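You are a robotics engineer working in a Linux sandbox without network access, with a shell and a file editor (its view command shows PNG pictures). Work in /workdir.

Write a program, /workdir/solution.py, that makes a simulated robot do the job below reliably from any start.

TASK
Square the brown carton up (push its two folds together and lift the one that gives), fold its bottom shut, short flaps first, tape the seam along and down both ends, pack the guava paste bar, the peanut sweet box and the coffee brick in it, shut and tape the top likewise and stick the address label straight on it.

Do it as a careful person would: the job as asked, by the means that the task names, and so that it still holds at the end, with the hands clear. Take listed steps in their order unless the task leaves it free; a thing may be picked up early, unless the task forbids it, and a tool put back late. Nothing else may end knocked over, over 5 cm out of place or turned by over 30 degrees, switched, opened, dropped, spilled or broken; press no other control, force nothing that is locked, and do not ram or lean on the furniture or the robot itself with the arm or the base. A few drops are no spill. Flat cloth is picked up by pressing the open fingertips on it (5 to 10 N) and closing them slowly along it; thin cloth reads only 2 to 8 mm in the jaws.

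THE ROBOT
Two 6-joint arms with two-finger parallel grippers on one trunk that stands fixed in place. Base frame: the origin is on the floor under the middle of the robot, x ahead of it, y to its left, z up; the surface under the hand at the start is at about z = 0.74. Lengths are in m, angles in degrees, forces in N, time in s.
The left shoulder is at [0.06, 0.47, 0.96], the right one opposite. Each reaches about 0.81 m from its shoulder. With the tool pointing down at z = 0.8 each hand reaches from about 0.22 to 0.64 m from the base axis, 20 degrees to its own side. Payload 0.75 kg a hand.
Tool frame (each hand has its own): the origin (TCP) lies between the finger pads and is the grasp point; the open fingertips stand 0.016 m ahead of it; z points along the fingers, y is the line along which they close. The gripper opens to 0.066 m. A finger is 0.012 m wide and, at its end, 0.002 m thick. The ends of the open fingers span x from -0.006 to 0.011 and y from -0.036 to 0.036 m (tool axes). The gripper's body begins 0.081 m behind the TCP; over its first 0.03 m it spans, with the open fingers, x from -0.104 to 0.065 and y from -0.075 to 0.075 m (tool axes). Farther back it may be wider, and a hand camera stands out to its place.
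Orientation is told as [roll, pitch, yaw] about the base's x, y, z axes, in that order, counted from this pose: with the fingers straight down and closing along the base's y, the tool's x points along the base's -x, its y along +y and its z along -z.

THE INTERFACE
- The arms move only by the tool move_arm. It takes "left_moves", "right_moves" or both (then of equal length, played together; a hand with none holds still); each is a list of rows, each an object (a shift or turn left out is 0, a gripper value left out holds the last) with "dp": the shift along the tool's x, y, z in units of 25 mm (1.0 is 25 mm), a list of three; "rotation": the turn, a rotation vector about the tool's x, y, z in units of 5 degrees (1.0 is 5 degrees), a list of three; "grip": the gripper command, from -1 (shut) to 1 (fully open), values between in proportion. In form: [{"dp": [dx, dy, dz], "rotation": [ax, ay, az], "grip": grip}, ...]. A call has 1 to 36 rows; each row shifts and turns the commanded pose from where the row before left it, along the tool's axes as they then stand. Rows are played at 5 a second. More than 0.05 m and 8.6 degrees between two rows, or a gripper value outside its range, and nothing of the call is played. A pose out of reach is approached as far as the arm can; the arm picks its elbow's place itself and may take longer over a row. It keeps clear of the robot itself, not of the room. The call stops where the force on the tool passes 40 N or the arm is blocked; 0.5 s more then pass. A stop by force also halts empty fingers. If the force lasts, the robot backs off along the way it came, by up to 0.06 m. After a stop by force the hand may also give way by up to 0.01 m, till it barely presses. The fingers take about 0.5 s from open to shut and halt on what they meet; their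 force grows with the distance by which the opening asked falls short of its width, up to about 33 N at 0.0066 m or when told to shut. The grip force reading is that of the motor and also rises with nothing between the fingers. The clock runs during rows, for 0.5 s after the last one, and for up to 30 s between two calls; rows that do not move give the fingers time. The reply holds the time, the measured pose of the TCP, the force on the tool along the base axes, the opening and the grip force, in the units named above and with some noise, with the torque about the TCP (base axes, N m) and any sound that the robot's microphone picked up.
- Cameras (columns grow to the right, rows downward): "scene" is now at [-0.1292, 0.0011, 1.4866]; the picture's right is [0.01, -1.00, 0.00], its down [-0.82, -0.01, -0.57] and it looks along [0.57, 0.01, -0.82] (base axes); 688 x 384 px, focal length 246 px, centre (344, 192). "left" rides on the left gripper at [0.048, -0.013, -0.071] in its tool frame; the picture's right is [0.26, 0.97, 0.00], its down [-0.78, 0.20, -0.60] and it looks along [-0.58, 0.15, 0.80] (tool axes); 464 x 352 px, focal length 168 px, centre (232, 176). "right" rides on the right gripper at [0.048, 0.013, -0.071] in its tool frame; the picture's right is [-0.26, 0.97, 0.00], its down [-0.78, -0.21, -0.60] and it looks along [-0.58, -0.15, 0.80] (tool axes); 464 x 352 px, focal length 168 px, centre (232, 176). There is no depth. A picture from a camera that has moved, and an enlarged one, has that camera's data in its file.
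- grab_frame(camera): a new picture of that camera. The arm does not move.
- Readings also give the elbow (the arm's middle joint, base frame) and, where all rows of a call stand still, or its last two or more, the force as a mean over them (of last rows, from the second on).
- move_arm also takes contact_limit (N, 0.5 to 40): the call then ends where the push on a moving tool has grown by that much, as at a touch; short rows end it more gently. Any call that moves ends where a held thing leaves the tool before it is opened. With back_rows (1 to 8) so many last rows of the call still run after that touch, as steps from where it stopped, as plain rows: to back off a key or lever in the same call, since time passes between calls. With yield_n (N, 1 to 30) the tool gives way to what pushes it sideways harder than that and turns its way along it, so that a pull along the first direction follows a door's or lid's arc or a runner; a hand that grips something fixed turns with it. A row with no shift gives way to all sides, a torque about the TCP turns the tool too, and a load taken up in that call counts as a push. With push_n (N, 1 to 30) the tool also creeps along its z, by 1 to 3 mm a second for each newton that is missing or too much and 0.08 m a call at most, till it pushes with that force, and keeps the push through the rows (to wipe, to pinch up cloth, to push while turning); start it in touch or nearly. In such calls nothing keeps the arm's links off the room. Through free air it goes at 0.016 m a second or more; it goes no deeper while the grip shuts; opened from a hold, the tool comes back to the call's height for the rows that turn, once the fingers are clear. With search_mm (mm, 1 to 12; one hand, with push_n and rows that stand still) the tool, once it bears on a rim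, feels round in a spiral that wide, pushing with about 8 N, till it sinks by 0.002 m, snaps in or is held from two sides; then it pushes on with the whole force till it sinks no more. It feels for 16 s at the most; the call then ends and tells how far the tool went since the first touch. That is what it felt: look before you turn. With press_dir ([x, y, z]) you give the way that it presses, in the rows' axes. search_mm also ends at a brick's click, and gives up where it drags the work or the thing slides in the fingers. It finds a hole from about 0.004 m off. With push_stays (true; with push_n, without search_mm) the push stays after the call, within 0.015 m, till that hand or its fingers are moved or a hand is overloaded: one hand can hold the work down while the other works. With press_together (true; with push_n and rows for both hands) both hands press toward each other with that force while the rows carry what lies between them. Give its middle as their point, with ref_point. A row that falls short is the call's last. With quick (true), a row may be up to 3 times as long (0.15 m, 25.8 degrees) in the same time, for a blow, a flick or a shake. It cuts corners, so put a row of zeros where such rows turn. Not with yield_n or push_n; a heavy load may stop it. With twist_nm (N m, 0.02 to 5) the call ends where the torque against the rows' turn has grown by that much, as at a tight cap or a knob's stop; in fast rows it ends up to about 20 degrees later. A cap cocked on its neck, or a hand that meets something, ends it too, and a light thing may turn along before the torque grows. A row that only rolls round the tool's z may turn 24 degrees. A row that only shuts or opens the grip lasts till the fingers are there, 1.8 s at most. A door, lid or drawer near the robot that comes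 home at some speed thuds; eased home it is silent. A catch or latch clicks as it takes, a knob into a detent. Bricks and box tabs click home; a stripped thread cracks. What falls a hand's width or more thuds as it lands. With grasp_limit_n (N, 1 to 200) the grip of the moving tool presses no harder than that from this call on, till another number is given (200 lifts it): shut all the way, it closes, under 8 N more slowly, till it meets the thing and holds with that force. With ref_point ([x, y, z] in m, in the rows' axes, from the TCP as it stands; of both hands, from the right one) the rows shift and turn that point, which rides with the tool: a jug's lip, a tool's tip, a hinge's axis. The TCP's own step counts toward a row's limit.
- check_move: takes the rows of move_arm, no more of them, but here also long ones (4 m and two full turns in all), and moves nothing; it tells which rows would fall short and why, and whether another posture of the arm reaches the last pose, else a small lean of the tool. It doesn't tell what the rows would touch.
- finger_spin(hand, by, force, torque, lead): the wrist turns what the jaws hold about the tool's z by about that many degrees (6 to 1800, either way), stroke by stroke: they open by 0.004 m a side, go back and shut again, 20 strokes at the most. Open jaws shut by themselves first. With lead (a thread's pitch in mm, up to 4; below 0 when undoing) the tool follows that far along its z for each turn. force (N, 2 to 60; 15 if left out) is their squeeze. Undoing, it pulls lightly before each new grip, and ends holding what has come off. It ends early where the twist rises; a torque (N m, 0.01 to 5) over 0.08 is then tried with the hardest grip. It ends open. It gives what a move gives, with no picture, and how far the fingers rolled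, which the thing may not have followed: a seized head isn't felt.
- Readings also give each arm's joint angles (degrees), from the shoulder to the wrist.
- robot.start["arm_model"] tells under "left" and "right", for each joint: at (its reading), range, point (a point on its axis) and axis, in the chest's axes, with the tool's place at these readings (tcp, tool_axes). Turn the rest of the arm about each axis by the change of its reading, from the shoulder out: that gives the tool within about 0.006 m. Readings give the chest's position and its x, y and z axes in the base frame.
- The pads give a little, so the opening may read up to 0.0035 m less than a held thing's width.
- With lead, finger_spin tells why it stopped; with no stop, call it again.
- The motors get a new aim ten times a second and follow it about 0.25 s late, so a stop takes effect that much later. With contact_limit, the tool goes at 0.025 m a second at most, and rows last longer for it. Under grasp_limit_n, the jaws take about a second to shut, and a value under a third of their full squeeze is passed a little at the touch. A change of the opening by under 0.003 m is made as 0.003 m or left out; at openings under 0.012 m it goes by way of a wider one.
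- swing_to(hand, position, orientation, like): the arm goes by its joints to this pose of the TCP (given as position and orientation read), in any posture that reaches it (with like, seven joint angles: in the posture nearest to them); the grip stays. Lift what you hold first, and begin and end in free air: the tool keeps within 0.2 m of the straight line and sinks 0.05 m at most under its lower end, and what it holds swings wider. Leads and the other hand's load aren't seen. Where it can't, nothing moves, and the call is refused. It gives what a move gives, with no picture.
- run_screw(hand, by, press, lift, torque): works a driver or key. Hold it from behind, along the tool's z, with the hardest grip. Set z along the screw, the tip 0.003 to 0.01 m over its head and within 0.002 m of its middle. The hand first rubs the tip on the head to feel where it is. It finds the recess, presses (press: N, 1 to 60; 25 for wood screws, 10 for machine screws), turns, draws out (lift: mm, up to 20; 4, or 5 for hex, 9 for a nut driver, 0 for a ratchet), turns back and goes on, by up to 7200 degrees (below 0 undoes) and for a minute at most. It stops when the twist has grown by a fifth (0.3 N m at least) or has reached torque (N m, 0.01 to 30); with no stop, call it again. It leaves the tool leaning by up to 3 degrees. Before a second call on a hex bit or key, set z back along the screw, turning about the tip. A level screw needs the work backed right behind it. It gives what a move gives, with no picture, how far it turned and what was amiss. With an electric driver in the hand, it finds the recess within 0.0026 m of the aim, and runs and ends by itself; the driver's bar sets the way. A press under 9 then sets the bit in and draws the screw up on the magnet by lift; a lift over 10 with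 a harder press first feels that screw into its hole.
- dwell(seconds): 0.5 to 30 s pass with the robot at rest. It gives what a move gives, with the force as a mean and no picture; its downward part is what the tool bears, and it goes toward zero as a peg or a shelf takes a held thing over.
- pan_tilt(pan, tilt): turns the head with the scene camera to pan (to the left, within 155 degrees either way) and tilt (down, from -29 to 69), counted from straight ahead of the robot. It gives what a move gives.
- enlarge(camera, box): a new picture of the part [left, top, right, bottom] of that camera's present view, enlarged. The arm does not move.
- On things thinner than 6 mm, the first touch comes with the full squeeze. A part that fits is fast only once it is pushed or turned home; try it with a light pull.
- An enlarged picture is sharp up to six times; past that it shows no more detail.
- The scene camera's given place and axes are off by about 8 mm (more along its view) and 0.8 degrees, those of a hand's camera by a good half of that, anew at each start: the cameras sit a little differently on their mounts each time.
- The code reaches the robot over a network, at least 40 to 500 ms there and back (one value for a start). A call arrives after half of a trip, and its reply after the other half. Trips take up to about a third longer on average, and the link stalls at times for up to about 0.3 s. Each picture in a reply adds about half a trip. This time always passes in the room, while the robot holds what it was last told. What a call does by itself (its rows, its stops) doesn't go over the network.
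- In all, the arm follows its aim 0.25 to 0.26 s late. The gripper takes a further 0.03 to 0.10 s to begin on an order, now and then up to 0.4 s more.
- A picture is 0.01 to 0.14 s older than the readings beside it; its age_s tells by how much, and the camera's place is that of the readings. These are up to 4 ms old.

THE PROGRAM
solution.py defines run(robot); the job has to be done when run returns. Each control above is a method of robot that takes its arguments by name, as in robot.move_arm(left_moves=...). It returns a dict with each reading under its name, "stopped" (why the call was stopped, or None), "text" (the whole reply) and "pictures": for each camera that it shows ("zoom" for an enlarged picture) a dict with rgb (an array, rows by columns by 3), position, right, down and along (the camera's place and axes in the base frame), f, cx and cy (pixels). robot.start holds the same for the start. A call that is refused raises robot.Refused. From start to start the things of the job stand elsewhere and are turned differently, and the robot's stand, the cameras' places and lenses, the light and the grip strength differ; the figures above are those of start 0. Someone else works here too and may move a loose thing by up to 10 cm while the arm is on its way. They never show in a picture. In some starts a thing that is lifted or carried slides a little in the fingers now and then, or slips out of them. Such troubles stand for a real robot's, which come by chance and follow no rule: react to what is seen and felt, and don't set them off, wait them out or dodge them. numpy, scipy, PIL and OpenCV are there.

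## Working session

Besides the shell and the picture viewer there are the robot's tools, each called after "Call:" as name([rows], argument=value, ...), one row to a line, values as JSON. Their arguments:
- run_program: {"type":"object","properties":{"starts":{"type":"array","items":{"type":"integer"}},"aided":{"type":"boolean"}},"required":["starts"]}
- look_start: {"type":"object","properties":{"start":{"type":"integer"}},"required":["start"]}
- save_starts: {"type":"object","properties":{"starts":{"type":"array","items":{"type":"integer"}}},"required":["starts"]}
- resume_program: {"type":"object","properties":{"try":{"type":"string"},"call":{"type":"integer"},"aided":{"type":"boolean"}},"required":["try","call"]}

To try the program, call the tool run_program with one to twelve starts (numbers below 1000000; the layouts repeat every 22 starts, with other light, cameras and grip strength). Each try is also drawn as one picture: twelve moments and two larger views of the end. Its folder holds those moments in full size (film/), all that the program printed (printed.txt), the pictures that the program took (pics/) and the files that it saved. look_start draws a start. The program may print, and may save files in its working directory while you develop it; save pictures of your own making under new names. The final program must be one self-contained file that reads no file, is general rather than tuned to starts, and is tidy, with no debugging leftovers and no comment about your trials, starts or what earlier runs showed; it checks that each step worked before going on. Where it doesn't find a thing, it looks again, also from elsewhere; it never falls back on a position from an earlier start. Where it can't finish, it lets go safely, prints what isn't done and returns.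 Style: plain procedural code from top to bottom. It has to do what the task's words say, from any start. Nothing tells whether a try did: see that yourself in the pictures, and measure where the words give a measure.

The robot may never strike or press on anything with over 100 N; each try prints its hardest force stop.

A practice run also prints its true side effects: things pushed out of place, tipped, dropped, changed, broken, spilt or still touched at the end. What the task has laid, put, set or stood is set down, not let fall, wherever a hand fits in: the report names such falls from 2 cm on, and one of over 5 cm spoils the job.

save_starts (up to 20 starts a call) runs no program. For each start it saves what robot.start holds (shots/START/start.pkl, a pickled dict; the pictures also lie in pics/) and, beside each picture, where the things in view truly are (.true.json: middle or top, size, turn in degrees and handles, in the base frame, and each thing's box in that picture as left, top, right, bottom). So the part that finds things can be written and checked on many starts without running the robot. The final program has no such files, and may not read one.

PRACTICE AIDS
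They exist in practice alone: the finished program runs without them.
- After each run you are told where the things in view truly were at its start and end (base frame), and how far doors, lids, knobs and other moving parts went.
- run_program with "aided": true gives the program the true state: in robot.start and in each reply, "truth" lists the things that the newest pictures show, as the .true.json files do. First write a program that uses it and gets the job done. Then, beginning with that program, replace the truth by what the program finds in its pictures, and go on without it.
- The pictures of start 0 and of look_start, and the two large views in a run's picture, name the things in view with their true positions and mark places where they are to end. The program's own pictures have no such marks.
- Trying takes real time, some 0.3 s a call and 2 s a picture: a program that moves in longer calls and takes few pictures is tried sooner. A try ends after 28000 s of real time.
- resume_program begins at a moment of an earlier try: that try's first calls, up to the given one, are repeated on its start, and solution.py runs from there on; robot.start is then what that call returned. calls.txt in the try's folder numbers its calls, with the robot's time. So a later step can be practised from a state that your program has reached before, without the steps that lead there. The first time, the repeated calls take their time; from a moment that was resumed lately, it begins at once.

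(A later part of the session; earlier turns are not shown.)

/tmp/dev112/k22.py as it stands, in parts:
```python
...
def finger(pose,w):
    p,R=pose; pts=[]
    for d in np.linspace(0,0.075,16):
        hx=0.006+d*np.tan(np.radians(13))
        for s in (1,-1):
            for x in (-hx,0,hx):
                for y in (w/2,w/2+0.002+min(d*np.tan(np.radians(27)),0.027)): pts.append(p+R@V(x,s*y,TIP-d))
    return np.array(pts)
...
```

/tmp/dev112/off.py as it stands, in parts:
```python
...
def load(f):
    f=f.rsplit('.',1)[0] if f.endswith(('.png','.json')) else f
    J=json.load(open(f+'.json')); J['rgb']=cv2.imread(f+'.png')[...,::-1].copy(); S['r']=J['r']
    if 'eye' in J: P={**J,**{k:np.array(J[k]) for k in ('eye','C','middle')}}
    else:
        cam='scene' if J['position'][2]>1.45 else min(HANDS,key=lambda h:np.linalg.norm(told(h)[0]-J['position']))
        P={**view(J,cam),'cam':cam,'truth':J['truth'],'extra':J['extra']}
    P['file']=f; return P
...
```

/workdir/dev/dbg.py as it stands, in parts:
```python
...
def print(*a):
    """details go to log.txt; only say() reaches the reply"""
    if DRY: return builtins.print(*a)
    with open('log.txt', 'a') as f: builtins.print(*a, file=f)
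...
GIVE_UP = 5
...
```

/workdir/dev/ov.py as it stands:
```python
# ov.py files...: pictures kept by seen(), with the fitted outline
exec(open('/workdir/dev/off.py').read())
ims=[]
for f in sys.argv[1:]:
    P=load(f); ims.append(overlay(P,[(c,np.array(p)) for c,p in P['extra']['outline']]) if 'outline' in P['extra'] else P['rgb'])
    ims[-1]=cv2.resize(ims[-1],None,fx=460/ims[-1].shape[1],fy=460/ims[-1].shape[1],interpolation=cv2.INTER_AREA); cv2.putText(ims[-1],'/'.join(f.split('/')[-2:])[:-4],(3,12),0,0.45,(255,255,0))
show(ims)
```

Call:
run_program(starts=[3,5,8,12,15,42,43,41], aided=true)

```text
start 3: the program ran to its end; ended at 1035 s after 605 calls; force stops 0; side effects: none; picture: runs/122_start3/film.png
truly, at the start (base frame, m): brown carton middle [0.436, 0.11, 0.742], turned -96.0 degrees; guava paste bar middle [0.385, 0.406, 0.759], turned 57.0 degrees; brown carton inside top [0.391, 0.114, 0.828], turned -96.0 degrees; peanut sweet box middle [0.532, 0.4, 0.759], turned -79.0 degrees; coffee brick middle [0.676, 0.302, 0.761], turned 1.0 degrees; address label middle [0.487, -0.466, 0.815], turned -85.0 degrees; brown carton back bottom flap middle [0.325, -0.05, 0.752], turned to 0.0 degrees (shut 90.0, open 0.0); brown carton back wall middle [0.418, -0.059, 0.752], turned to 178.0 degrees (shut 90.0, open 0.0); brown carton front bottom flap middle [0.342, 0.119, 0.742], turned to 0.0 degrees (shut 90.0, open 0.0); brown carton back top flap middle [0.512, -0.069, 0.752], turned to 0.0 degrees (shut 90.0, open 0.0); brown carton left bottom flap middle [0.35, 0.154, 0.749], turned to 0.0 degrees (shut 90.0, open 0.0); brown carton left wall middle [0.439, 0.145, 0.749], turned to 2.0 degrees (shut 90.0, open 0.0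); brown carton front top flap middle [0.529, 0.1, 0.742], turned to 0.0 degrees (shut 90.0, open 0.0); brown carton left top flap middle [0.529, 0.135, 0.749], turned to 0.0 degrees (shut 90.0, open 0.0); red tape gun middle [0.556, -0.304, 0.769], turned 4.0 degrees
truly, at the end (base frame, m): brown carton middle [0.469, 0.04, 0.792], turned -24.0 degrees; guava paste bar middle [0.524, -0.062, 0.766], turned -114.0 degrees; brown carton inside top [0.434, -0.04, 0.748], turned -24.0 degrees; peanut sweet box middle [0.359, 0.002, 0.766], turned 68.0 degrees; coffee brick middle [0.444, -0.03, 0.764], turned 65.0 degrees; address label middle [0.426, -0.08, 0.845], turned -113.0 degrees; label feeder middle [0.513, -0.464, 0.777], turned -85.0 degrees; red tape gun middle [0.561, -0.308, 0.769], turned 3.0 degrees
truly, parts that move: brown carton back bottom flap turns from 90 (shut) to 0 (open) degrees: 0 at the start, 0 to 90.4 on the way, 90 at the end; brown carton back wall turns from 90 (shut) to 0 (open) degrees: 178 at the start, 45 to 178 on the way, 90.2 at the end; brown carton front bottom flap turns from 90 (shut) to 0 (open) degrees: 0 at the start, 0 to 90.3 on the way, 90 at the end; brown carton back top flap turns from 90 (shut) to 0 (open) degrees: 0 at the start, -1.3 to 90.3 on the way, 90.1 at the end; brown carton left bottom flap turns from 90 (shut) to 0 (open) degrees: 0 at the start, 0 to 144.1 on the way, 89.7 at the end; brown carton left wall turns from 90 (shut) to 0 (open) degrees: 2 at the start, 2 to 135 on the way, 89.8 at the end; brown carton front top flap turns from 90 (shut) to 0 (open) degrees: 0 at the start, -0.8 to 90.3 on the way, 90.2 at the end; brown carton left top flap turns from 90 (shut) to 0 (open) degrees: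 0 at the start, 0 to 128.1 on the way, 89.9 at the end
ALL DONE 1033s

start 5: the program ran to its end; ended at 968 s after 672 calls; force stops 0; side effects: none; picture: runs/122_start5/film.png
truly, at the start (base frame, m): brown carton middle [0.386, 0.149, 0.742], turned -90.0 degrees; guava paste bar middle [0.328, 0.419, 0.759], turned 126.0 degrees; brown carton inside top [0.342, 0.149, 0.828], turned -90.0 degrees; peanut sweet box middle [0.555, 0.333, 0.759], turned -58.0 degrees; coffee brick middle [0.679, 0.294, 0.761], turned -110.0 degrees; address label middle [0.41, -0.486, 0.815], turned -89.0 degrees; brown carton left wall middle [0.386, 0.184, 0.749], turned to 2.0 degrees (shut 90.0, open 0.0); brown carton left top flap middle [0.476, 0.185, 0.749], turned to 0.0 degrees (shut 90.0, open 0.0); brown carton left bottom flap middle [0.296, 0.184, 0.749], turned to 0.0 degrees (shut 90.0, open 0.0); brown carton back bottom flap middle [0.293, -0.021, 0.752], turned to 0.0 degrees (shut 90.0, open 0.0); brown carton front top flap middle [0.48, 0.149, 0.742], turned to 0.0 degrees (shut 90.0, open 0.0); brown carton back wall middle [0.387, -0.021, 0.752], turned to 178.0 degrees (shut 90.0, open 0.0); brown carton front bottom flap middle [0.293, 0.148, 0.742], turned to 0.0 degrees (shut 90.0, open 0.0); brown carton back top flap middle [0.481, -0.02, 0.752], turned to 0.0 degrees (shut 90.0, open 0.0)
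truly, at the end (base frame, m): brown carton middle [0.47, 0.037, 0.792], turned -24.0 degrees; guava paste bar middle [0.519, -0.067, 0.766], turned 65.0 degrees; brown carton inside top [0.434, -0.042, 0.748], turned -24.0 degrees; peanut sweet box middle [0.359, -0.001, 0.766], turned 68.0 degrees; coffee brick middle [0.438, -0.035, 0.764], turned -115.0 degrees; address label middle [0.422, -0.077, 0.845], turned -113.0 degrees; label feeder middle [0.436, -0.485, 0.777], turned -89.0 degrees; red tape gun middle [0.503, -0.307, 0.769], turned -6.0 degrees
truly, parts that move: brown carton left wall turns from 90 (shut) to 0 (open) degrees: 2 at the start, 2 to 135 on the way, 89.8 at the end; brown carton left top flap turns from 90 (shut) to 0 (open) degrees: 0 at the start, 0 to 128.3 on the way, 89.9 at the end; brown carton left bottom flap turns from 90 (shut) to 0 (open) degrees: 0 at the start, 0 to 143.4 on the way, 89.7 at the end; brown carton back bottom flap turns from 90 (shut) to 0 (open) degrees: 0 at the start, 0 to 90.4 on the way, 90 at the end; brown carton front top flap turns from 90 (shut) to 0 (open) degrees: 0 at the start, 0 to 90.3 on the way, 90.2 at the end; brown carton back wall turns from 90 (shut) to 0 (open) degrees: 178 at the start, 45 to 178 on the way, 90.2 at the end; brown carton front bottom flap turns from 90 (shut) to 0 (open) degrees: 0 at the start, 0 to 90.3 on the way, 90 at the end; brown carton back top flap turns from 90 (shut) to 0 (open) degrees: 0 at the start, -2.6 to 90.3 on the way, 90.2 at the end
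TROUBLE #223 330s the roller is not on the carton | tape:1336 run_tape:1292 roll_on:1271
ALL DONE 968s

start 8: the program ran to its end; ended at 922 s after 620 calls; force stops 0; side effects: none; picture: runs/122_start8/film.png
truly, at the start (base frame, m): guava paste bar middle [0.333, 0.36, 0.759], turned 71.0 degrees; brown carton inside top [0.431, 0.159, 0.828], turned -94.0 degrees; peanut sweet box middle [0.588, 0.356, 0.759], turned 13.0 degrees; coffee brick middle [0.45, 0.427, 0.761], turned -115.0 degrees; address label middle [0.508, -0.48, 0.815], turned -55.0 degrees; brown carton back bottom flap middle [0.369, -0.007, 0.752], turned to 0.0 degrees (shut 90.0, open 0.0); brown carton back wall middle [0.462, -0.014, 0.752], turned to 178.0 degrees (shut 90.0, open 0.0); brown carton left bottom flap middle [0.388, 0.197, 0.749], turned to 0.0 degrees (shut 90.0, open 0.0); brown carton back top flap middle [0.556, -0.021, 0.752], turned to 0.0 degrees (shut 90.0, open 0.0); brown carton left wall middle [0.478, 0.19, 0.749], turned to 2.0 degrees (shut 90.0, open 0.0); brown carton front bottom flap middle [0.382, 0.162, 0.742], turned to 0.0 degrees (shut 90.0, open 0.0); red tape gun middle [0.503, -0.261, 0.769], turned 1.0 degrees; brown carton left top flap middle [0.567, 0.184, 0.749], turned to 0.0 degrees (shut 90.0, open 0.0)
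truly, at the end (base frame, m): brown carton middle [0.469, 0.04, 0.792], turned -23.0 degrees; guava paste bar middle [0.524, -0.064, 0.766], turned 68.0 degrees; brown carton inside top [0.435, -0.04, 0.748], turned -23.0 degrees; peanut sweet box middle [0.36, 0.004, 0.766], turned 63.0 degrees; coffee brick middle [0.441, -0.028, 0.764], turned 69.0 degrees; address label middle [0.423, -0.076, 0.845], turned -112.0 degrees; label feeder middle [0.529, -0.466, 0.777], turned -55.0 degrees
truly, parts that move: brown carton back bottom flap turns from 90 (shut) to 0 (open) degrees: 0 at the start, 0 to 90.3 on the way, 90 at the end; brown carton back wall turns from 90 (shut) to 0 (open) degrees: 178 at the start, 45 to 178 on the way, 90.2 at the end; brown carton left bottom flap turns from 90 (shut) to 0 (open) degrees: 0 at the start, 0 to 144.2 on the way, 89.7 at the end; brown carton back top flap turns from 90 (shut) to 0 (open) degrees: 0 at the start, -1.4 to 90.3 on the way, 90.1 at the end; brown carton left wall turns from 90 (shut) to 0 (open) degrees: 2 at the start, 2 to 135 on the way, 89.8 at the end; brown carton front bottom flap turns from 90 (shut) to 0 (open) degrees: 0 at the start, -0.9 to 90.3 on the way, 90 at the end; brown carton left top flap turns from 90 (shut) to 0 (open) degrees: 0 at the start, 0 to 128.1 on the way, 89.9 at the end; brown carton front top flap turns from 90 (shut) to 0 (open) degrees: 0 at the start, -1.5 to 90.3 on the way, 90.2 at the end
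TROUBLE #187 282s a move was cut short (stopped in row 7 (right hand): the held thing left the tool) | tape:1333 take_gun:1203
ALL DONE 921s

start 12: the program ran to its end; ended at 981 s after 638 calls; force stops 0; side effects: none; picture: runs/122_start12/film.png
truly, at the start (base frame, m): guava paste bar middle [0.324, 0.396, 0.759], turned -70.0 degrees; brown carton inside top [0.422, 0.143, 0.828], turned -115.0 degrees; peanut sweet box middle [0.518, 0.358, 0.759], turned -118.0 degrees; coffee brick middle [0.649, 0.38, 0.761], turned 68.0 degrees; address label middle [0.481, -0.452, 0.815], turned -85.0 degrees; brown carton left bottom flap middle [0.395, 0.194, 0.749], turned to 0.0 degrees (shut 90.0, open 0.0); brown carton back bottom flap middle [0.305, 0.01, 0.752], turned to 0.0 degrees (shut 90.0, open 0.0); brown carton front bottom flap middle [0.377, 0.164, 0.742], turned to 0.0 degrees (shut 90.0, open 0.0); brown carton left wall middle [0.477, 0.156, 0.749], turned to 2.0 degrees (shut 90.0, open 0.0); brown carton back wall middle [0.39, -0.03, 0.752], turned to 178.0 degrees (shut 90.0, open 0.0); brown carton left top flap middle [0.558, 0.118, 0.749], turned to 0.0 degrees (shut 90.0, open 0.0); brown carton back top flap middle [0.476, -0.07, 0.752], turned to 0.0 degrees (shut 90.0, open 0.0); brown carton front top flap middle [0.547, 0.084, 0.742], turned to 0.0 degrees (shut 90.0, open 0.0); leaflet middle [0.72, 0.053, 0.873], turned -96.0 degrees
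truly, at the end (base frame, m): brown carton middle [0.465, 0.042, 0.792], turned -23.0 degrees; guava paste bar middle [0.515, -0.059, 0.766], turned -113.0 degrees; brown carton inside top [0.431, -0.037, 0.748], turned -23.0 degrees; peanut sweet box middle [0.36, -0.001, 0.766], turned -107.0 degrees; coffee brick middle [0.438, -0.026, 0.764], turned 69.0 degrees; address label middle [0.417, -0.074, 0.845], turned -113.0 degrees; label feeder middle [0.507, -0.45, 0.777], turned -85.0 degrees
truly, parts that move: brown carton left bottom flap turns from 90 (shut) to 0 (open) degrees: 0 at the start, 0 to 143.6 on the way, 89.7 at the end; brown carton back bottom flap turns from 90 (shut) to 0 (open) degrees: 0 at the start, 0 to 90.4 on the way, 90 at the end; brown carton front bottom flap turns from 90 (shut) to 0 (open) degrees: 0 at the start, -0.1 to 90.3 on the way, 90 at the end; brown carton left wall turns from 90 (shut) to 0 (open) degrees: 2 at the start, 2 to 135 on the way, 90.2 at the end; brown carton back wall turns from 90 (shut) to 0 (open) degrees: 178 at the start, 45 to 178 on the way, 89.8 at the end; brown carton left top flap turns from 90 (shut) to 0 (open) degrees: 0 at the start, 0 to 128 on the way, 89.9 at the end; brown carton back top flap turns from 90 (shut) to 0 (open) degrees: 0 at the start, -1.6 to 90.3 on the way, 90.1 at the end; brown carton front top flap turns from 90 (shut) to 0 (open) degrees: 0 at the start, -1.5 to 90.3 on the way, 90.2 at the end
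ALL DONE 980s

start 15: the program ran to its end; ended at 694 s after 463 calls; force stops 0; side effects: none; picture: runs/122_start15/film.png
truly, at the start (base frame, m): brown carton middle [0.45, 0.11, 0.742], turned -90.0 degrees; guava paste bar middle [0.323, 0.377, 0.759], turned 45.0 degrees; brown carton inside top [0.405, 0.11, 0.828], turned -90.0 degrees; peanut sweet box middle [0.44, 0.335, 0.759], turned -94.0 degrees; coffee brick middle [0.635, 0.339, 0.761], turned -147.0 degrees; address label middle [0.525, -0.43, 0.815], turned -90.0 degrees; brown carton back bottom flap middle [0.356, -0.06, 0.752], turned to 0.0 degrees (shut 90.0, open 0.0); brown carton back wall middle [0.45, -0.06, 0.752], turned to 178.0 degrees (shut 90.0, open 0.0); brown carton front bottom flap middle [0.356, 0.11, 0.742], turned to 0.0 degrees (shut 90.0, open 0.0); brown carton left bottom flap middle [0.36, 0.145, 0.749], turned to 0.0 degrees (shut 90.0, open 0.0); brown carton back top flap middle [0.544, -0.06, 0.752], turned to 0.0 degrees (shut 90.0, open 0.0); brown carton left wall middle [0.45, 0.145, 0.749], turned to 2.0 degrees (shut 90.0, open 0.0); red tape gun middle [0.449, -0.276, 0.769], turned 2.0 degrees; brown carton front top flap middle [0.544, 0.11, 0.742], turned to 0.0 degrees (shut 90.0, open 0.0); brown carton left top flap middle [0.54, 0.145, 0.749], turned to 0.0 degrees (shut 90.0, open 0.0)
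truly, at the end (base frame, m): brown carton middle [0.51, 0.001, 0.792], turned -93.0 degrees; guava paste bar middle [0.435, -0.083, 0.766], turned -180.0 degrees; brown carton inside top [0.424, 0.005, 0.748], turned -93.0 degrees; peanut sweet box middle [0.435, 0.085, 0.766], turned 2.0 degrees; coffee brick middle [0.636, 0.338, 0.761], turned -146.0 degrees; address label middle [0.525, -0.43, 0.815], turned -90.0 degrees; brown carton left top flap middle [0.429, 0.127, 0.882], turned to 0.0 degrees (shut 90.0, open 0.0); brown carton left wall middle [0.429, 0.127, 0.792], turned to 90.0 degrees (shut 90.0, open 0.0); brown carton left bottom flap middle [0.427, 0.084, 0.746], turned to 90.0 degrees (shut 90.0, open 0.0); brown carton front top flap middle [0.511, 0.001, 0.886], turned to -0.6 degrees (shut 90.0, open 0.0); leaflet middle [0.819, 0.01, 0.873], turned -90.0 degrees; label feeder middle [0.551, -0.43, 0.777], turned -90.0 degrees; brown carton front bottom flap middle [0.467, 0.003, 0.742], turned to 90.1 degrees (shut 90.0, open 0.0); red tape gun middle [0.442, -0.289, 0.769], turned -8.0 degrees; brown carton back bottom flap middle [0.38, 0.007, 0.742], turned to 90.3 degrees (shut 90.0, open 0.0); brown carton back top flap middle [0.336, 0.009, 0.886], turned to -0.9 degrees (shut 90.0, open 0.0)
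truly, parts that move: brown carton back bottom flap turns from 90 (shut) to 0 (open) degrees: 0 at the start, 0 to 90.4 on the way, 90.3 at the end; brown carton back wall turns from 90 (shut) to 0 (open) degrees: 178 at the start, 45 to 178 on the way, 90 at the end; brown carton front bottom flap turns from 90 (shut) to 0 (open) degrees: 0 at the start, -1.4 to 90.3 on the way, 90.1 at the end; brown carton left bottom flap turns from 90 (shut) to 0 (open) degrees: 0 at the start, 0 to 143.8 on the way, 90 at the end; brown carton back top flap turns from 90 (shut) to 0 (open) degrees: 0 at the start, -1.6 to 1.6 on the way, -0.9 at the end; brown carton left wall turns from 90 (shut) to 0 (open) degrees: 2 at the start, 2 to 135 on the way, 90 at the end; brown carton front top flap turns from 90 (shut) to 0 (open) degrees: 0 at the start, -0.6 to 3.4 on the way, -0.6 at the end; brown carton left top flap turns from 90 (shut) to 0 (open) degrees: 0 at the start, 0 to 0 on the way, 0 at the end
TROUBLE #247 385s the roller is not on the carton | tape:1336 run_tape:1292 roll_on:1271
TROUBLE #317 510s a move was cut short (stopped in row 8 (right hand): the held thing left the tool) | tape:1339 lay_gun:1218
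TROUBLE #362 570s something was moved while the hand was on its way | pack:1468 pick:1400 stays:732
TROUBLE #381 593s a move was cut short (stopped in row 4 (left hand): the held thing left the tool) | pack:1468 pick:1411 shift:359
TROUBLE #462 694s a move was cut short (stopped in row 4 (left hand): the held thing left the tool) | pack:1468 pick:1410
ABORT step 9 SystemExit('trouble')

start 42: the program ran to its end; ended at 890 s after 634 calls; force stops 0; side effects: none; picture: runs/122_start42/film.png
truly, at the start (base frame, m): guava paste bar middle [0.335, 0.335, 0.759], turned -85.0 degrees; brown carton inside top [0.405, 0.11, 0.828], turned -90.0 degrees; peanut sweet box middle [0.44, 0.335, 0.759], turned -94.0 degrees; coffee brick middle [0.554, 0.435, 0.761], turned -74.0 degrees; address label middle [0.525, -0.43, 0.815], turned -90.0 degrees; brown carton back bottom flap middle [0.356, -0.06, 0.752], turned to 0.0 degrees (shut 90.0, open 0.0); brown carton back wall middle [0.45, -0.06, 0.752], turned to 178.0 degrees (shut 90.0, open 0.0); brown carton front bottom flap middle [0.356, 0.11, 0.742], turned to 0.0 degrees (shut 90.0, open 0.0); brown carton left bottom flap middle [0.36, 0.145, 0.749], turned to 0.0 degrees (shut 90.0, open 0.0); brown carton left wall middle [0.45, 0.145, 0.749], turned to 2.0 degrees (shut 90.0, open 0.0); brown carton back top flap middle [0.544, -0.06, 0.752], turned to 0.0 degrees (shut 90.0, open 0.0); brown carton front top flap middle [0.544, 0.11, 0.742], turned to 0.0 degrees (shut 90.0, open 0.0); brown carton left top flap middle [0.54, 0.145, 0.749], turned to 0.0 degrees (shut 90.0, open 0.0); red tape gun middle [0.449, -0.276, 0.769], turned 2.0 degrees
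truly, at the end (base frame, m): brown carton middle [0.472, 0.039, 0.792], turned -24.0 degrees; guava paste bar middle [0.523, -0.069, 0.766], turned -114.0 degrees; brown carton inside top [0.436, -0.04, 0.748], turned -24.0 degrees; peanut sweet box middle [0.36, 0.0, 0.766], turned 65.0 degrees; coffee brick middle [0.443, -0.028, 0.764], turned 65.0 degrees; address label middle [0.516, -0.196, 0.768], turned -89.0 degrees; label feeder middle [0.551, -0.43, 0.777], turned -90.0 degrees; red tape gun middle [0.457, -0.282, 0.769], turned 0.0 degrees
truly, parts that move: brown carton back bottom flap turns from 90 (shut) to 0 (open) degrees: 0 at the start, 0 to 90.3 on the way, 90 at the end; brown carton back wall turns from 90 (shut) to 0 (open) degrees: 178 at the start, 45 to 178 on the way, 90.2 at the end; brown carton front bottom flap turns from 90 (shut) to 0 (open) degrees: 0 at the start, -0.8 to 90.3 on the way, 90 at the end; brown carton left bottom flap turns from 90 (shut) to 0 (open) degrees: 0 at the start, 0 to 143.3 on the way, 89.7 at the end; brown carton left wall turns from 90 (shut) to 0 (open) degrees: 2 at the start, 2 to 135 on the way, 89.8 at the end; brown carton back top flap turns from 90 (shut) to 0 (open) degrees: 0 at the start, -1.1 to 90.3 on the way, 90.1 at the end; brown carton front top flap turns from 90 (shut) to 0 (open) degrees: 0 at the start, -1 to 90.3 on the way, 90.2 at the end; brown carton left top flap turns from 90 (shut) to 0 (open) degrees: 0 at the start, 0 to 128.7 on the way, 89.9 at the end
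TROUBLE #590 851s the label is not on the carton | press_label:1545
TROUBLE #593 851s the label is not on the carton | press_label:1545
TROUBLE #631 889s the label does not lie straight | press_label:1557
ABORT step 14 Trouble('the label is not on the carton') press_label:1545

start 43: the program ran to its end; ended at 1002 s after 628 calls; force stops 0; side effects: none; picture: runs/122_start43/film.png
truly, at the start (base frame, m): brown carton middle [0.5, 0.06, 0.742], turned -90.0 degrees; guava paste bar middle [0.394, 0.377, 0.759], turned -115.0 degrees; brown carton inside top [0.455, 0.06, 0.828], turned -90.0 degrees; peanut sweet box middle [0.613, 0.382, 0.759], turned 148.0 degrees; coffee brick middle [0.683, 0.232, 0.761], turned -99.0 degrees; address label middle [0.575, -0.48, 0.815], turned -90.0 degrees; brown carton back bottom flap middle [0.406, -0.11, 0.752], turned to 0.0 degrees (shut 90.0, open 0.0); brown carton left bottom flap middle [0.41, 0.095, 0.749], turned to 0.0 degrees (shut 90.0, open 0.0); brown carton back wall middle [0.5, -0.11, 0.752], turned to 178.0 degrees (shut 90.0, open 0.0); brown carton front bottom flap middle [0.406, 0.06, 0.742], turned to 0.0 degrees (shut 90.0, open 0.0); brown carton left wall middle [0.5, 0.095, 0.749], turned to 2.0 degrees (shut 90.0, open 0.0); brown carton left top flap middle [0.59, 0.095, 0.749], turned to 0.0 degrees (shut 90.0, open 0.0); brown carton back top flap middle [0.594, -0.11, 0.752], turned to 0.0 degrees (shut 90.0, open 0.0); brown carton front top flap middle [0.594, 0.06, 0.742], turned to 0.0 degrees (shut 90.0, open 0.0); red tape gun middle [0.499, -0.326, 0.769], turned 2.0 degrees
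truly, at the end (base frame, m): brown carton middle [0.468, 0.042, 0.792], turned -22.0 degrees; guava paste bar middle [0.524, -0.056, 0.766], turned 67.0 degrees; brown carton inside top [0.435, -0.038, 0.748], turned -22.0 degrees; peanut sweet box middle [0.364, -0.001, 0.766], turned -110.0 degrees; coffee brick middle [0.44, -0.026, 0.764], turned 70.0 degrees; address label middle [0.385, -0.536, 1.034], turned -10.0 degrees; label feeder middle [0.601, -0.48, 0.777], turned -90.0 degrees; red tape gun middle [0.504, -0.333, 0.769], turned 0.0 degrees
truly, parts that move: brown carton back bottom flap turns from 90 (shut) to 0 (open) degrees: 0 at the start, 0 to 90.3 on the way, 90 at the end; brown carton left bottom flap turns from 90 (shut) to 0 (open) degrees: 0 at the start, 0 to 143.9 on the way, 89.7 at the end; brown carton back wall turns from 90 (shut) to 0 (open) degrees: 178 at the start, 45 to 178 on the way, 89.4 at the end; brown carton front bottom flap turns from 90 (shut) to 0 (open) degrees: 0 at the start, 0 to 90.3 on the way, 90 at the end; brown carton left wall turns from 90 (shut) to 0 (open) degrees: 2 at the start, 2 to 135 on the way, 90.6 at the end; brown carton left top flap turns from 90 (shut) to 0 (open) degrees: 0 at the start, 0 to 128.1 on the way, 90 at the end; brown carton back top flap turns from 90 (shut) to 0 (open) degrees: 0 at the start, -1.8 to 90.3 on the way, 90.1 at the end; brown carton front top flap turns from 90 (shut) to 0 (open) degrees: 0 at the start, -1.5 to 90.3 on the way, 90.2 at the end
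TROUBLE #619 998s the label is not on the carton | press_label:1545
TROUBLE #622 998s the label is not on the carton | press_label:1545
TROUBLE #625 998s the label is not on the carton | press_label:1545
ABORT step 14 Trouble('the label is not on the carton') press_label:1545

start 41: the program ran to its end; ended at 859 s after 621 calls; force stops 0; side effects: none; picture: runs/122_start41/film.png
truly, at the start (base frame, m): brown carton middle [0.484, 0.077, 0.742], turned -90.0 degrees; guava paste bar middle [0.407, 0.328, 0.759], turned 85.0 degrees; brown carton inside top [0.439, 0.077, 0.828], turned -90.0 degrees; peanut sweet box middle [0.533, 0.393, 0.759], turned 80.0 degrees; coffee brick middle [0.669, 0.314, 0.761], turned 0.0 degrees; address label middle [0.608, -0.496, 0.815], turned -87.0 degrees; brown carton back bottom flap middle [0.39, -0.093, 0.752], turned to 0.0 degrees (shut 90.0, open 0.0); brown carton back wall middle [0.484, -0.093, 0.752], turned to 178.0 degrees (shut 90.0, open 0.0); brown carton front bottom flap middle [0.39, 0.077, 0.742], turned to 0.0 degrees (shut 90.0, open 0.0); brown carton left bottom flap middle [0.394, 0.112, 0.749], turned to 0.0 degrees (shut 90.0, open 0.0); brown carton left wall middle [0.484, 0.112, 0.749], turned to 2.0 degrees (shut 90.0, open 0.0); brown carton back top flap middle [0.578, -0.093, 0.752], turned to 0.0 degrees (shut 90.0, open 0.0); brown carton front top flap middle [0.578, 0.077, 0.742], turned to 0.0 degrees (shut 90.0, open 0.0); brown carton left top flap middle [0.574, 0.112, 0.749], turned to 0.0 degrees (shut 90.0, open 0.0); red tape gun middle [0.514, -0.317, 0.769], turned 12.0 degrees
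truly, at the end (base frame, m): brown carton middle [0.474, 0.038, 0.792], turned -23.0 degrees; guava paste bar middle [0.532, -0.063, 0.766], turned 67.0 degrees; brown carton inside top [0.441, -0.042, 0.748], turned -23.0 degrees; peanut sweet box middle [0.365, 0.005, 0.766], turned 68.0 degrees; coffee brick middle [0.449, -0.028, 0.764], turned 68.0 degrees; address label middle [0.608, -0.496, 0.815], turned -87.0 degrees; label feeder middle [0.634, -0.495, 0.777], turned -87.0 degrees; red tape gun middle [0.527, -0.322, 0.769], turned 5.0 degrees; brown carton back wall middle [0.407, -0.122, 0.792], turned to 90.1 degrees (shut 90.0, open 0.0)
truly, parts that move: brown carton back bottom flap turns from 90 (shut) to 0 (open) degrees: 0 at the start, 0 to 90.5 on the way, 90 at the end; brown carton back wall turns from 90 (shut) to 0 (open) degrees: 178 at the start, 45 to 178 on the way, 90.1 at the end; brown carton front bottom flap turns from 90 (shut) to 0 (open) degrees: 0 at the start, 0 to 90.4 on the way, 90 at the end; brown carton left bottom flap turns from 90 (shut) to 0 (open) degrees: 0 at the start, 0 to 144 on the way, 89.7 at the end; brown carton left wall turns from 90 (shut) to 0 (open) degrees: 2 at the start, 2 to 135 on the way, 89.9 at the end; brown carton back top flap turns from 90 (shut) to 0 (open) degrees: 0 at the start, -1.3 to 90.3 on the way, 90.1 at the end; brown carton front top flap turns from 90 (shut) to 0 (open) degrees: 0 at the start, -1.5 to 90.3 on the way, 90.3 at the end; brown carton left top flap turns from 90 (shut) to 0 (open) degrees: 0 at the start, 0 to 129.5 on the way, 90 at the end
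TROUBLE #565 809s something was moved while the hand was on its way | lay_label:1522 peel_label:1503 stays:732
TROUBLE #584 826s something was moved while the hand was on its way | lay_label:1522 peel_label:1503 stays:732
TROUBLE #602 842s something was moved while the hand was on its way | lay_label:1522 peel_label:1503 stays:732
ABORT step 13 Trouble('something was moved while the hand was on its way') lay_label:1522 peel_label:1503 stays:732
```

```bash
cd /workdir/dev
for s in 41 42 43 3; do echo == $s; awk '/^STEP/{k=$2} k>=13' ../runs/122_start$s/log.txt | sed 's/  */ /g' | cut -c1-150 | grep -v "brown5 scene.*moved \[ *-\?[0-3] -\?[0-3] -\?[0-2]\]" | head -24; done; ls ../runs/122_start42/s*.png | tail -14 | xargs -n1 basename | tr '\n' ' ';  ls ../runs/122_start43/s*.png | tail -14 | xargs -n1 basename | tr '\n' ' '; ls ../runs/122_start41/s*.png | tail -8 | xargs -n1 basename | tr '\n' ' '
```

```text
== 41
STEP 13 #536 777s laying the label on [[0.4118760976421249, -0.040519582515805355, 60.7468002072172], 0.1025, 90, 90, 90, [0.5101442163375434, -0.3152
carried 789s |l 359 72 830 lag 2,2,1 F-2,2,2 |r 515 -155 833 lag -2,1,-0 F-12,-4,2 in[441, -42, 748] -23.0 
 seen white1 scene [ 565 -427 0] moved [-34 70 0] vis 0.10 col 0.04 spilt 0.12
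 seen white1 scene [ 547 -450 87] moved [-51 46 87] vis 0.24 col 0.46 spilt 0.07
 seen white1 right [ 603 -495 3] moved [5 0 3] vis 1.00 col 1.00 spilt 0.01
 seen white1 right [ 603 -495 2] moved [ 0 0 -1] vis 1.00 col 1.00 spilt 0.01
 skew 25 3.1483079320835827
 seen stays white1 scene [ 612 -473 5] moved [10 22 3] vis 0.68 col 0.50 spilt 0.20
TROUBLE #565 809s something was moved while the hand was on its way | lay_label:1522 peel_label:1503 stays:732
at 809s |l 388 528 1098 lag -2,-1,-0 F-2,-1,-2 |r 506 -541 839 lag -2,2,-0 F2,-2,-1 w35.9 
 seen white1 scene [ 546 -449 89] moved [-53 48 89] vis 0.23 col 0.48 spilt 0.08
 seen white1 scene [ 548 -451 86] moved [-50 45 86] vis 0.25 col 0.47 spilt 0.10
 seen white1 right [ 604 -495 3] moved [ -7 -13 3] vis 0.61 col 0.99 spilt 0.07
 seen white1 right [ 604 -495 2] moved [0 0 0] vis 0.61 col 0.99 spilt 0.08
 skew 25 3.0708739542180297
 seen stays white1 scene [ 612 -474 6] moved [ 8 21 3] vis 0.70 col 0.51 spilt 0.16
TROUBLE #584 826s something was moved while the hand was on its way | lay_label:1522 peel_label:1503 stays:732
at 826s |l 388 528 1099 lag -2,-1,-0 F-1,-0,-0 |r 505 -538 838 lag 1,-1,2 F2,-0,2 w35.9 
 seen white1 scene [ 547 -450 88] moved [-52 47 88] vis 0.24 col 0.47 spilt 0.09
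 seen white1 scene [ 549 -451 85] moved [-50 45 85] vis 0.26 col 0.49 spilt 0.08
 seen white1 right [ 603 -493 3] moved [ -7 -12 18] vis 0.60 col 0.98 spilt 0.02
 seen white1 right [ 603 -496 2] moved [ 0 -2 0] vis 0.59 col 0.99 spilt 0.01
 skew 25 3.1634621295286536
 seen stays white1 scene [ 613 -474 4] moved [10 21 1] vis 0.70 col 0.52 spilt 0.21
== 42
STEP 13 #537 784s laying the label on [[0.4034842561836555, -0.03790937684088963, 64.02512267893248], 0.1025, 90, 90, 90, [0.4534908350807707, -0.2757
carried 798s |l 364 76 830 lag -3,-2,0 F-4,4,1 |r 516 -155 832 lag -3,1,1 F5,-1,2 in[436, -40, 748] -24.0 
 seen white1 scene [ 527 -428 0] moved [4 0 0] vis 0.99 col 1.00 spilt 0.01
 seen white1 scene [ 527 -428 -1] moved [0 0 0] vis 0.99 col 1.00 spilt 0.01
 skew 30 12.172337126274016
 seen stays white1 scene [ 527 -428 -1] moved [0 0 0] vis 0.99 col 1.00 spilt 0.01
shut 819s |r 466 -448 822 lag 4,1,3 F-7,-2,3 w1.4 
 seen white1 scene [ 551 -423 -1] moved [23 5 0] vis 0.77 col 0.02 spilt 0.00
STEP 14 #588 851s pressing the label down [[0.44213377173025165, -0.040103531607980844, 66.50145289792488], 0.1025, 90, 90, 90, [0.4534908350807707, -
 seen white1 scene [ 724 -227 -10] moved [ 300 -146 14] vis 0.00 col 0.00 spilt 0.00
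TROUBLE #590 851s the label is not on the carton | press_label:1545
at 851s |l 388 528 1099 lag -2,-0,-0 F-1,-2,0 |r 386 -528 1098 lag -0,1,0 F2,0,-4 w20.4 
 seen white1 scene [ 774 -209 -141] moved [ 349 -128 -117] vis 0.00 col 0.00 spilt 0.00
TROUBLE #593 851s the label is not on the carton | press_label:1545
at 851s |l 388 528 1099 lag -2,-0,-0 F-1,-2,0 |r 386 -528 1098 lag -0,1,0 F2,0,-4 w20.4 
 seen white1 scene [655 -89 -91] moved [230 -8 -67] vis 0.92 col 0.87 spilt 0.15
 label [230.427 -7.881 -66.889]
 !reach right [ 0.5776 -0.1826 0.9145] [ 32. 63. 16. -11. 108. 121.]
 !reach right [ 0.6542 -0.1339 0.8797] [ 32. 67. 16. -10. 104. 121.]
 !reach right [ 0.6542 -0.1339 0.8797] [ 32. 67. 16. -10. 104. 121.]
 !reach right [ 0.6542 -0.1339 0.8797] [ 32. 67. 16. -10. 104. 121.]
 !reach right [ 0.6542 -0.1339 0.8737] [ 32. 68. 16. -10. 103. 121.]
 !reach right [ 0.6542 -0.1339 0.8667] [ 32. 68. 16. -10. 102. 122.]
dab 862s |r 560 -194 840 lag 94,60,19 F-2,-2,0 w43.3 
== 43
STEP 13 #567 921s laying the label on [[0.4052310350993567, -0.037033394324548816, 61.67554644666894], 0.1025, 90, 90, 90, [0.4985201236109803, -0.330
carried 937s |l 362 73 829 lag -0,0,1 F-1,-1,-1 |r 513 -154 832 lag 0,-0,1 F-10,-3,1 in[435, -38, 748] -22.0 
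 seen white1 scene [ 574 -481 0] moved [4 0 0] vis 0.99 col 1.00 spilt 0.00
 seen white1 scene [ 574 -481 -1] moved [0 0 0] vis 0.99 col 1.00 spilt 0.01
 skew 25 7.70044680962053
 seen stays white1 scene [ 574 -481 -1] moved [0 0 0] vis 0.99 col 1.00 spilt 0.01
shut 961s |r 513 -499 825 lag 3,-0,1 F-8,2,9 
 seen white1 scene [ 598 -497 0] moved [ 23 -16 1] vis 0.67 col 0.01 spilt 0.00
STEP 14 #617 998s pressing the label down [[0.4385591606377313, -0.04038448536583494, 68.01770489284235], 0.1025, 90, 90, 90, [0.4985201236109803, -0.
 seen white1 scene [ 770 -61 -139] moved [ 349 21 -117] vis 0.00 col 0.00 spilt 0.00
TROUBLE #619 998s the label is not on the carton | press_label:1545
at 998s |l 387 528 1098 lag -1,-0,0 F-0,-1,-0 |r 386 -528 1099 lag -0,0,-1 F1,0,-5 w20.1 
 seen white1 scene [ 699 -199 -116] moved [ 276 -117 -95] vis 0.00 col 0.00 spilt 0.00
TROUBLE #622 998s the label is not on the carton | press_label:1545
at 998s |l 387 528 1098 lag -1,-0,0 F-0,-1,-0 |r 386 -528 1099 lag -0,0,-1 F1,0,-5 w20.1 
 seen white1 scene [700 -69 -95] moved [279 12 -73] vis 0.00 col 0.00 spilt 0.00
TROUBLE #625 998s the label is not on the carton | press_label:1545
at 998s |l 387 528 1098 lag -1,-0,0 F-0,-1,-0 |r 386 -528 1099 lag -0,0,-1 F1,0,-5 w20.1 
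 seen white1 scene [ 697 -43 -117] moved [276 38 -95] vis 0.00 col 0.00 spilt 0.00
ABORT step 14 Trouble('the label is not on the carton') press_label:1545
== 3
STEP 13 #520 908s laying the label on [[0.4109119941782696, -0.04076660251569027, 63.07371731955828], 0.1025, 90, 90, 90, [0.5608438030098836, -0.3028
carried 927s |l 361 73 829 lag 0,0,2 F-6,4,-2 |r 514 -154 831 lag -0,0,2 F5,-1,2 in[433, -40, 748] -24.0 
 seen white1 scene [ 495 -464 6] moved [ 3 0 -9] vis 0.96 col 1.00 spilt 0.02
 seen white1 scene [ 495 -464 5] moved [0 0 0] vis 0.96 col 1.00 spilt 0.02
 skew 50 11.706364690399255
 seen stays white1 scene [ 495 -464 6] moved [0 0 0] vis 0.96 col 1.00 spilt 0.01
shut 954s |r 439 -490 827 lag 5,-3,-3 F-2,-0,5 
 seen white1 scene [ 520 -472 6] moved [25 -7 0] vis 0.07 col 0.13 spilt 0.00
STEP 14 #571 992s pressing the label down [[0.44008593287867337, -0.03982076036829803, 67.10855546971162], 0.1025, 90, 90, 90, [0.5608438030098836, -0
 seen white1 scene [431 -80 -23] moved [8 2 0] vis 0.96 col 0.97 spilt 0.00
 label [7.943 1.619 0.33 ]
dab 1000s |r 471 -94 863 lag 1,-3,-3 F3,5,16 w43.9 
 seen white1 scene [430 -79 -22] moved [7 2 1] vis 0.96 col 0.97 spilt 0.00
ALL DONE 1033s
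s23_fit.png s24_taped.png s25_pinch.png s26_peeled.png s27_poor_white1.png s28_over.png s29_poor_white1.png s30_trouble.png s31_poor_white1.png s32_trouble.png s33_poor_white1.png s34_label.png s35_trouble.png s36_poor_white1.png s24_fit.png s25_fit.png s26_taped.png s27_pinch.png s28_peeled.png s29_poor_white1.png s30_over.png s31_poor_white1.png s32_trouble.png s33_poor_white1.png s34_trouble.png s35_poor_white1.png s36_trouble.png s37_poor_white1.png s33_trouble.png s34_poor_white1.png s35_poor_white1.png s36_poor_white1.png s37_trouble.png s38_poor_white1.png s39_poor_white1.png s40_poor_white1.png 
```

```bash
cd /workdir/dev; R=../runs/122_start; python3 ov.py ${R}42/s2[5689]*.png ${R}42/s30*.png ${R}43/s2[78]*.png ${R}43/s3[02]*.png ${R}41/s3[456]*.png; for f in ${R}42/s2[568]*.json ${R}42/s30*.json ${R}43/s2[78]*.json ${R}43/s3[02]*.json; do python3 -c "
import json,sys
J=json.load(open('$f')); t=J['truth']['address label']; print('$f'[8:], J['r']['clock'], t['at'], t['centre'], t.get('yaw'), t.get('tilt'), J['r']['right_gripper_width'], J['r']['right_grip_force'])"; done; grep -n "" ${R}42/calls.txt | sed -n '570,590p' | cut -c1-150
```

```text
122_start42/s25_pinch.json 819.4 819.4 [0.525, -0.43, 0.818] -90.0 0 0.0014 25.6
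122_start42/s26_peeled.json 824.5 824.5 [0.534, -0.433, 0.946] -91.0 39 0.0003 25.0
122_start42/s28_over.json 833.5 833.5 [0.433, -0.088, 0.904] -113.0 38 0.0003 24.7
122_start42/s30_trouble.json 851.2 851.2 [0.388, -0.539, 1.031] -10.0 89 0.0204 0.1
122_start43/s27_pinch.json 961.4 961.4 [0.575, -0.48, 0.82] -90.0 0 0.0008 32.8
122_start43/s28_peeled.json 967.0 967.0 [0.584, -0.482, 0.948] -91.0 40 0.0004 32.7
122_start43/s30_over.json 977.5 977.5 [0.43, -0.084, 0.903] -111.0 39 0.0004 33.0
122_start43/s32_trouble.json 998.1 998.1 [0.384, -0.535, 1.033] -10.0 90 0.0201 0.1
570:570 824.7 s enlarge
571:571 829.2 s move_arm
572:572 830.5 s move_arm
573:573 831.5 s move_arm
574:574 832.5 s move_arm
575:575 833.5 s move_arm
576:576 833.5 s enlarge
577:577 833.6 s enlarge
578:578 835.3 s move_arm
579:579 836.5 s move_arm
580:580 837.7 s move_arm
581:581 839.0 s move_arm
582:582 840.4 s move_arm
583:583 841.8 s move_arm
584:584 843.0 s move_arm
585:585 844.0 s move_arm
586:586 846.3 s move_arm
587:587 847.7 s move_arm
588:588 851.2 s swing_to
589:589 851.3 s enlarge
590:590 851.5 s enlarge
```

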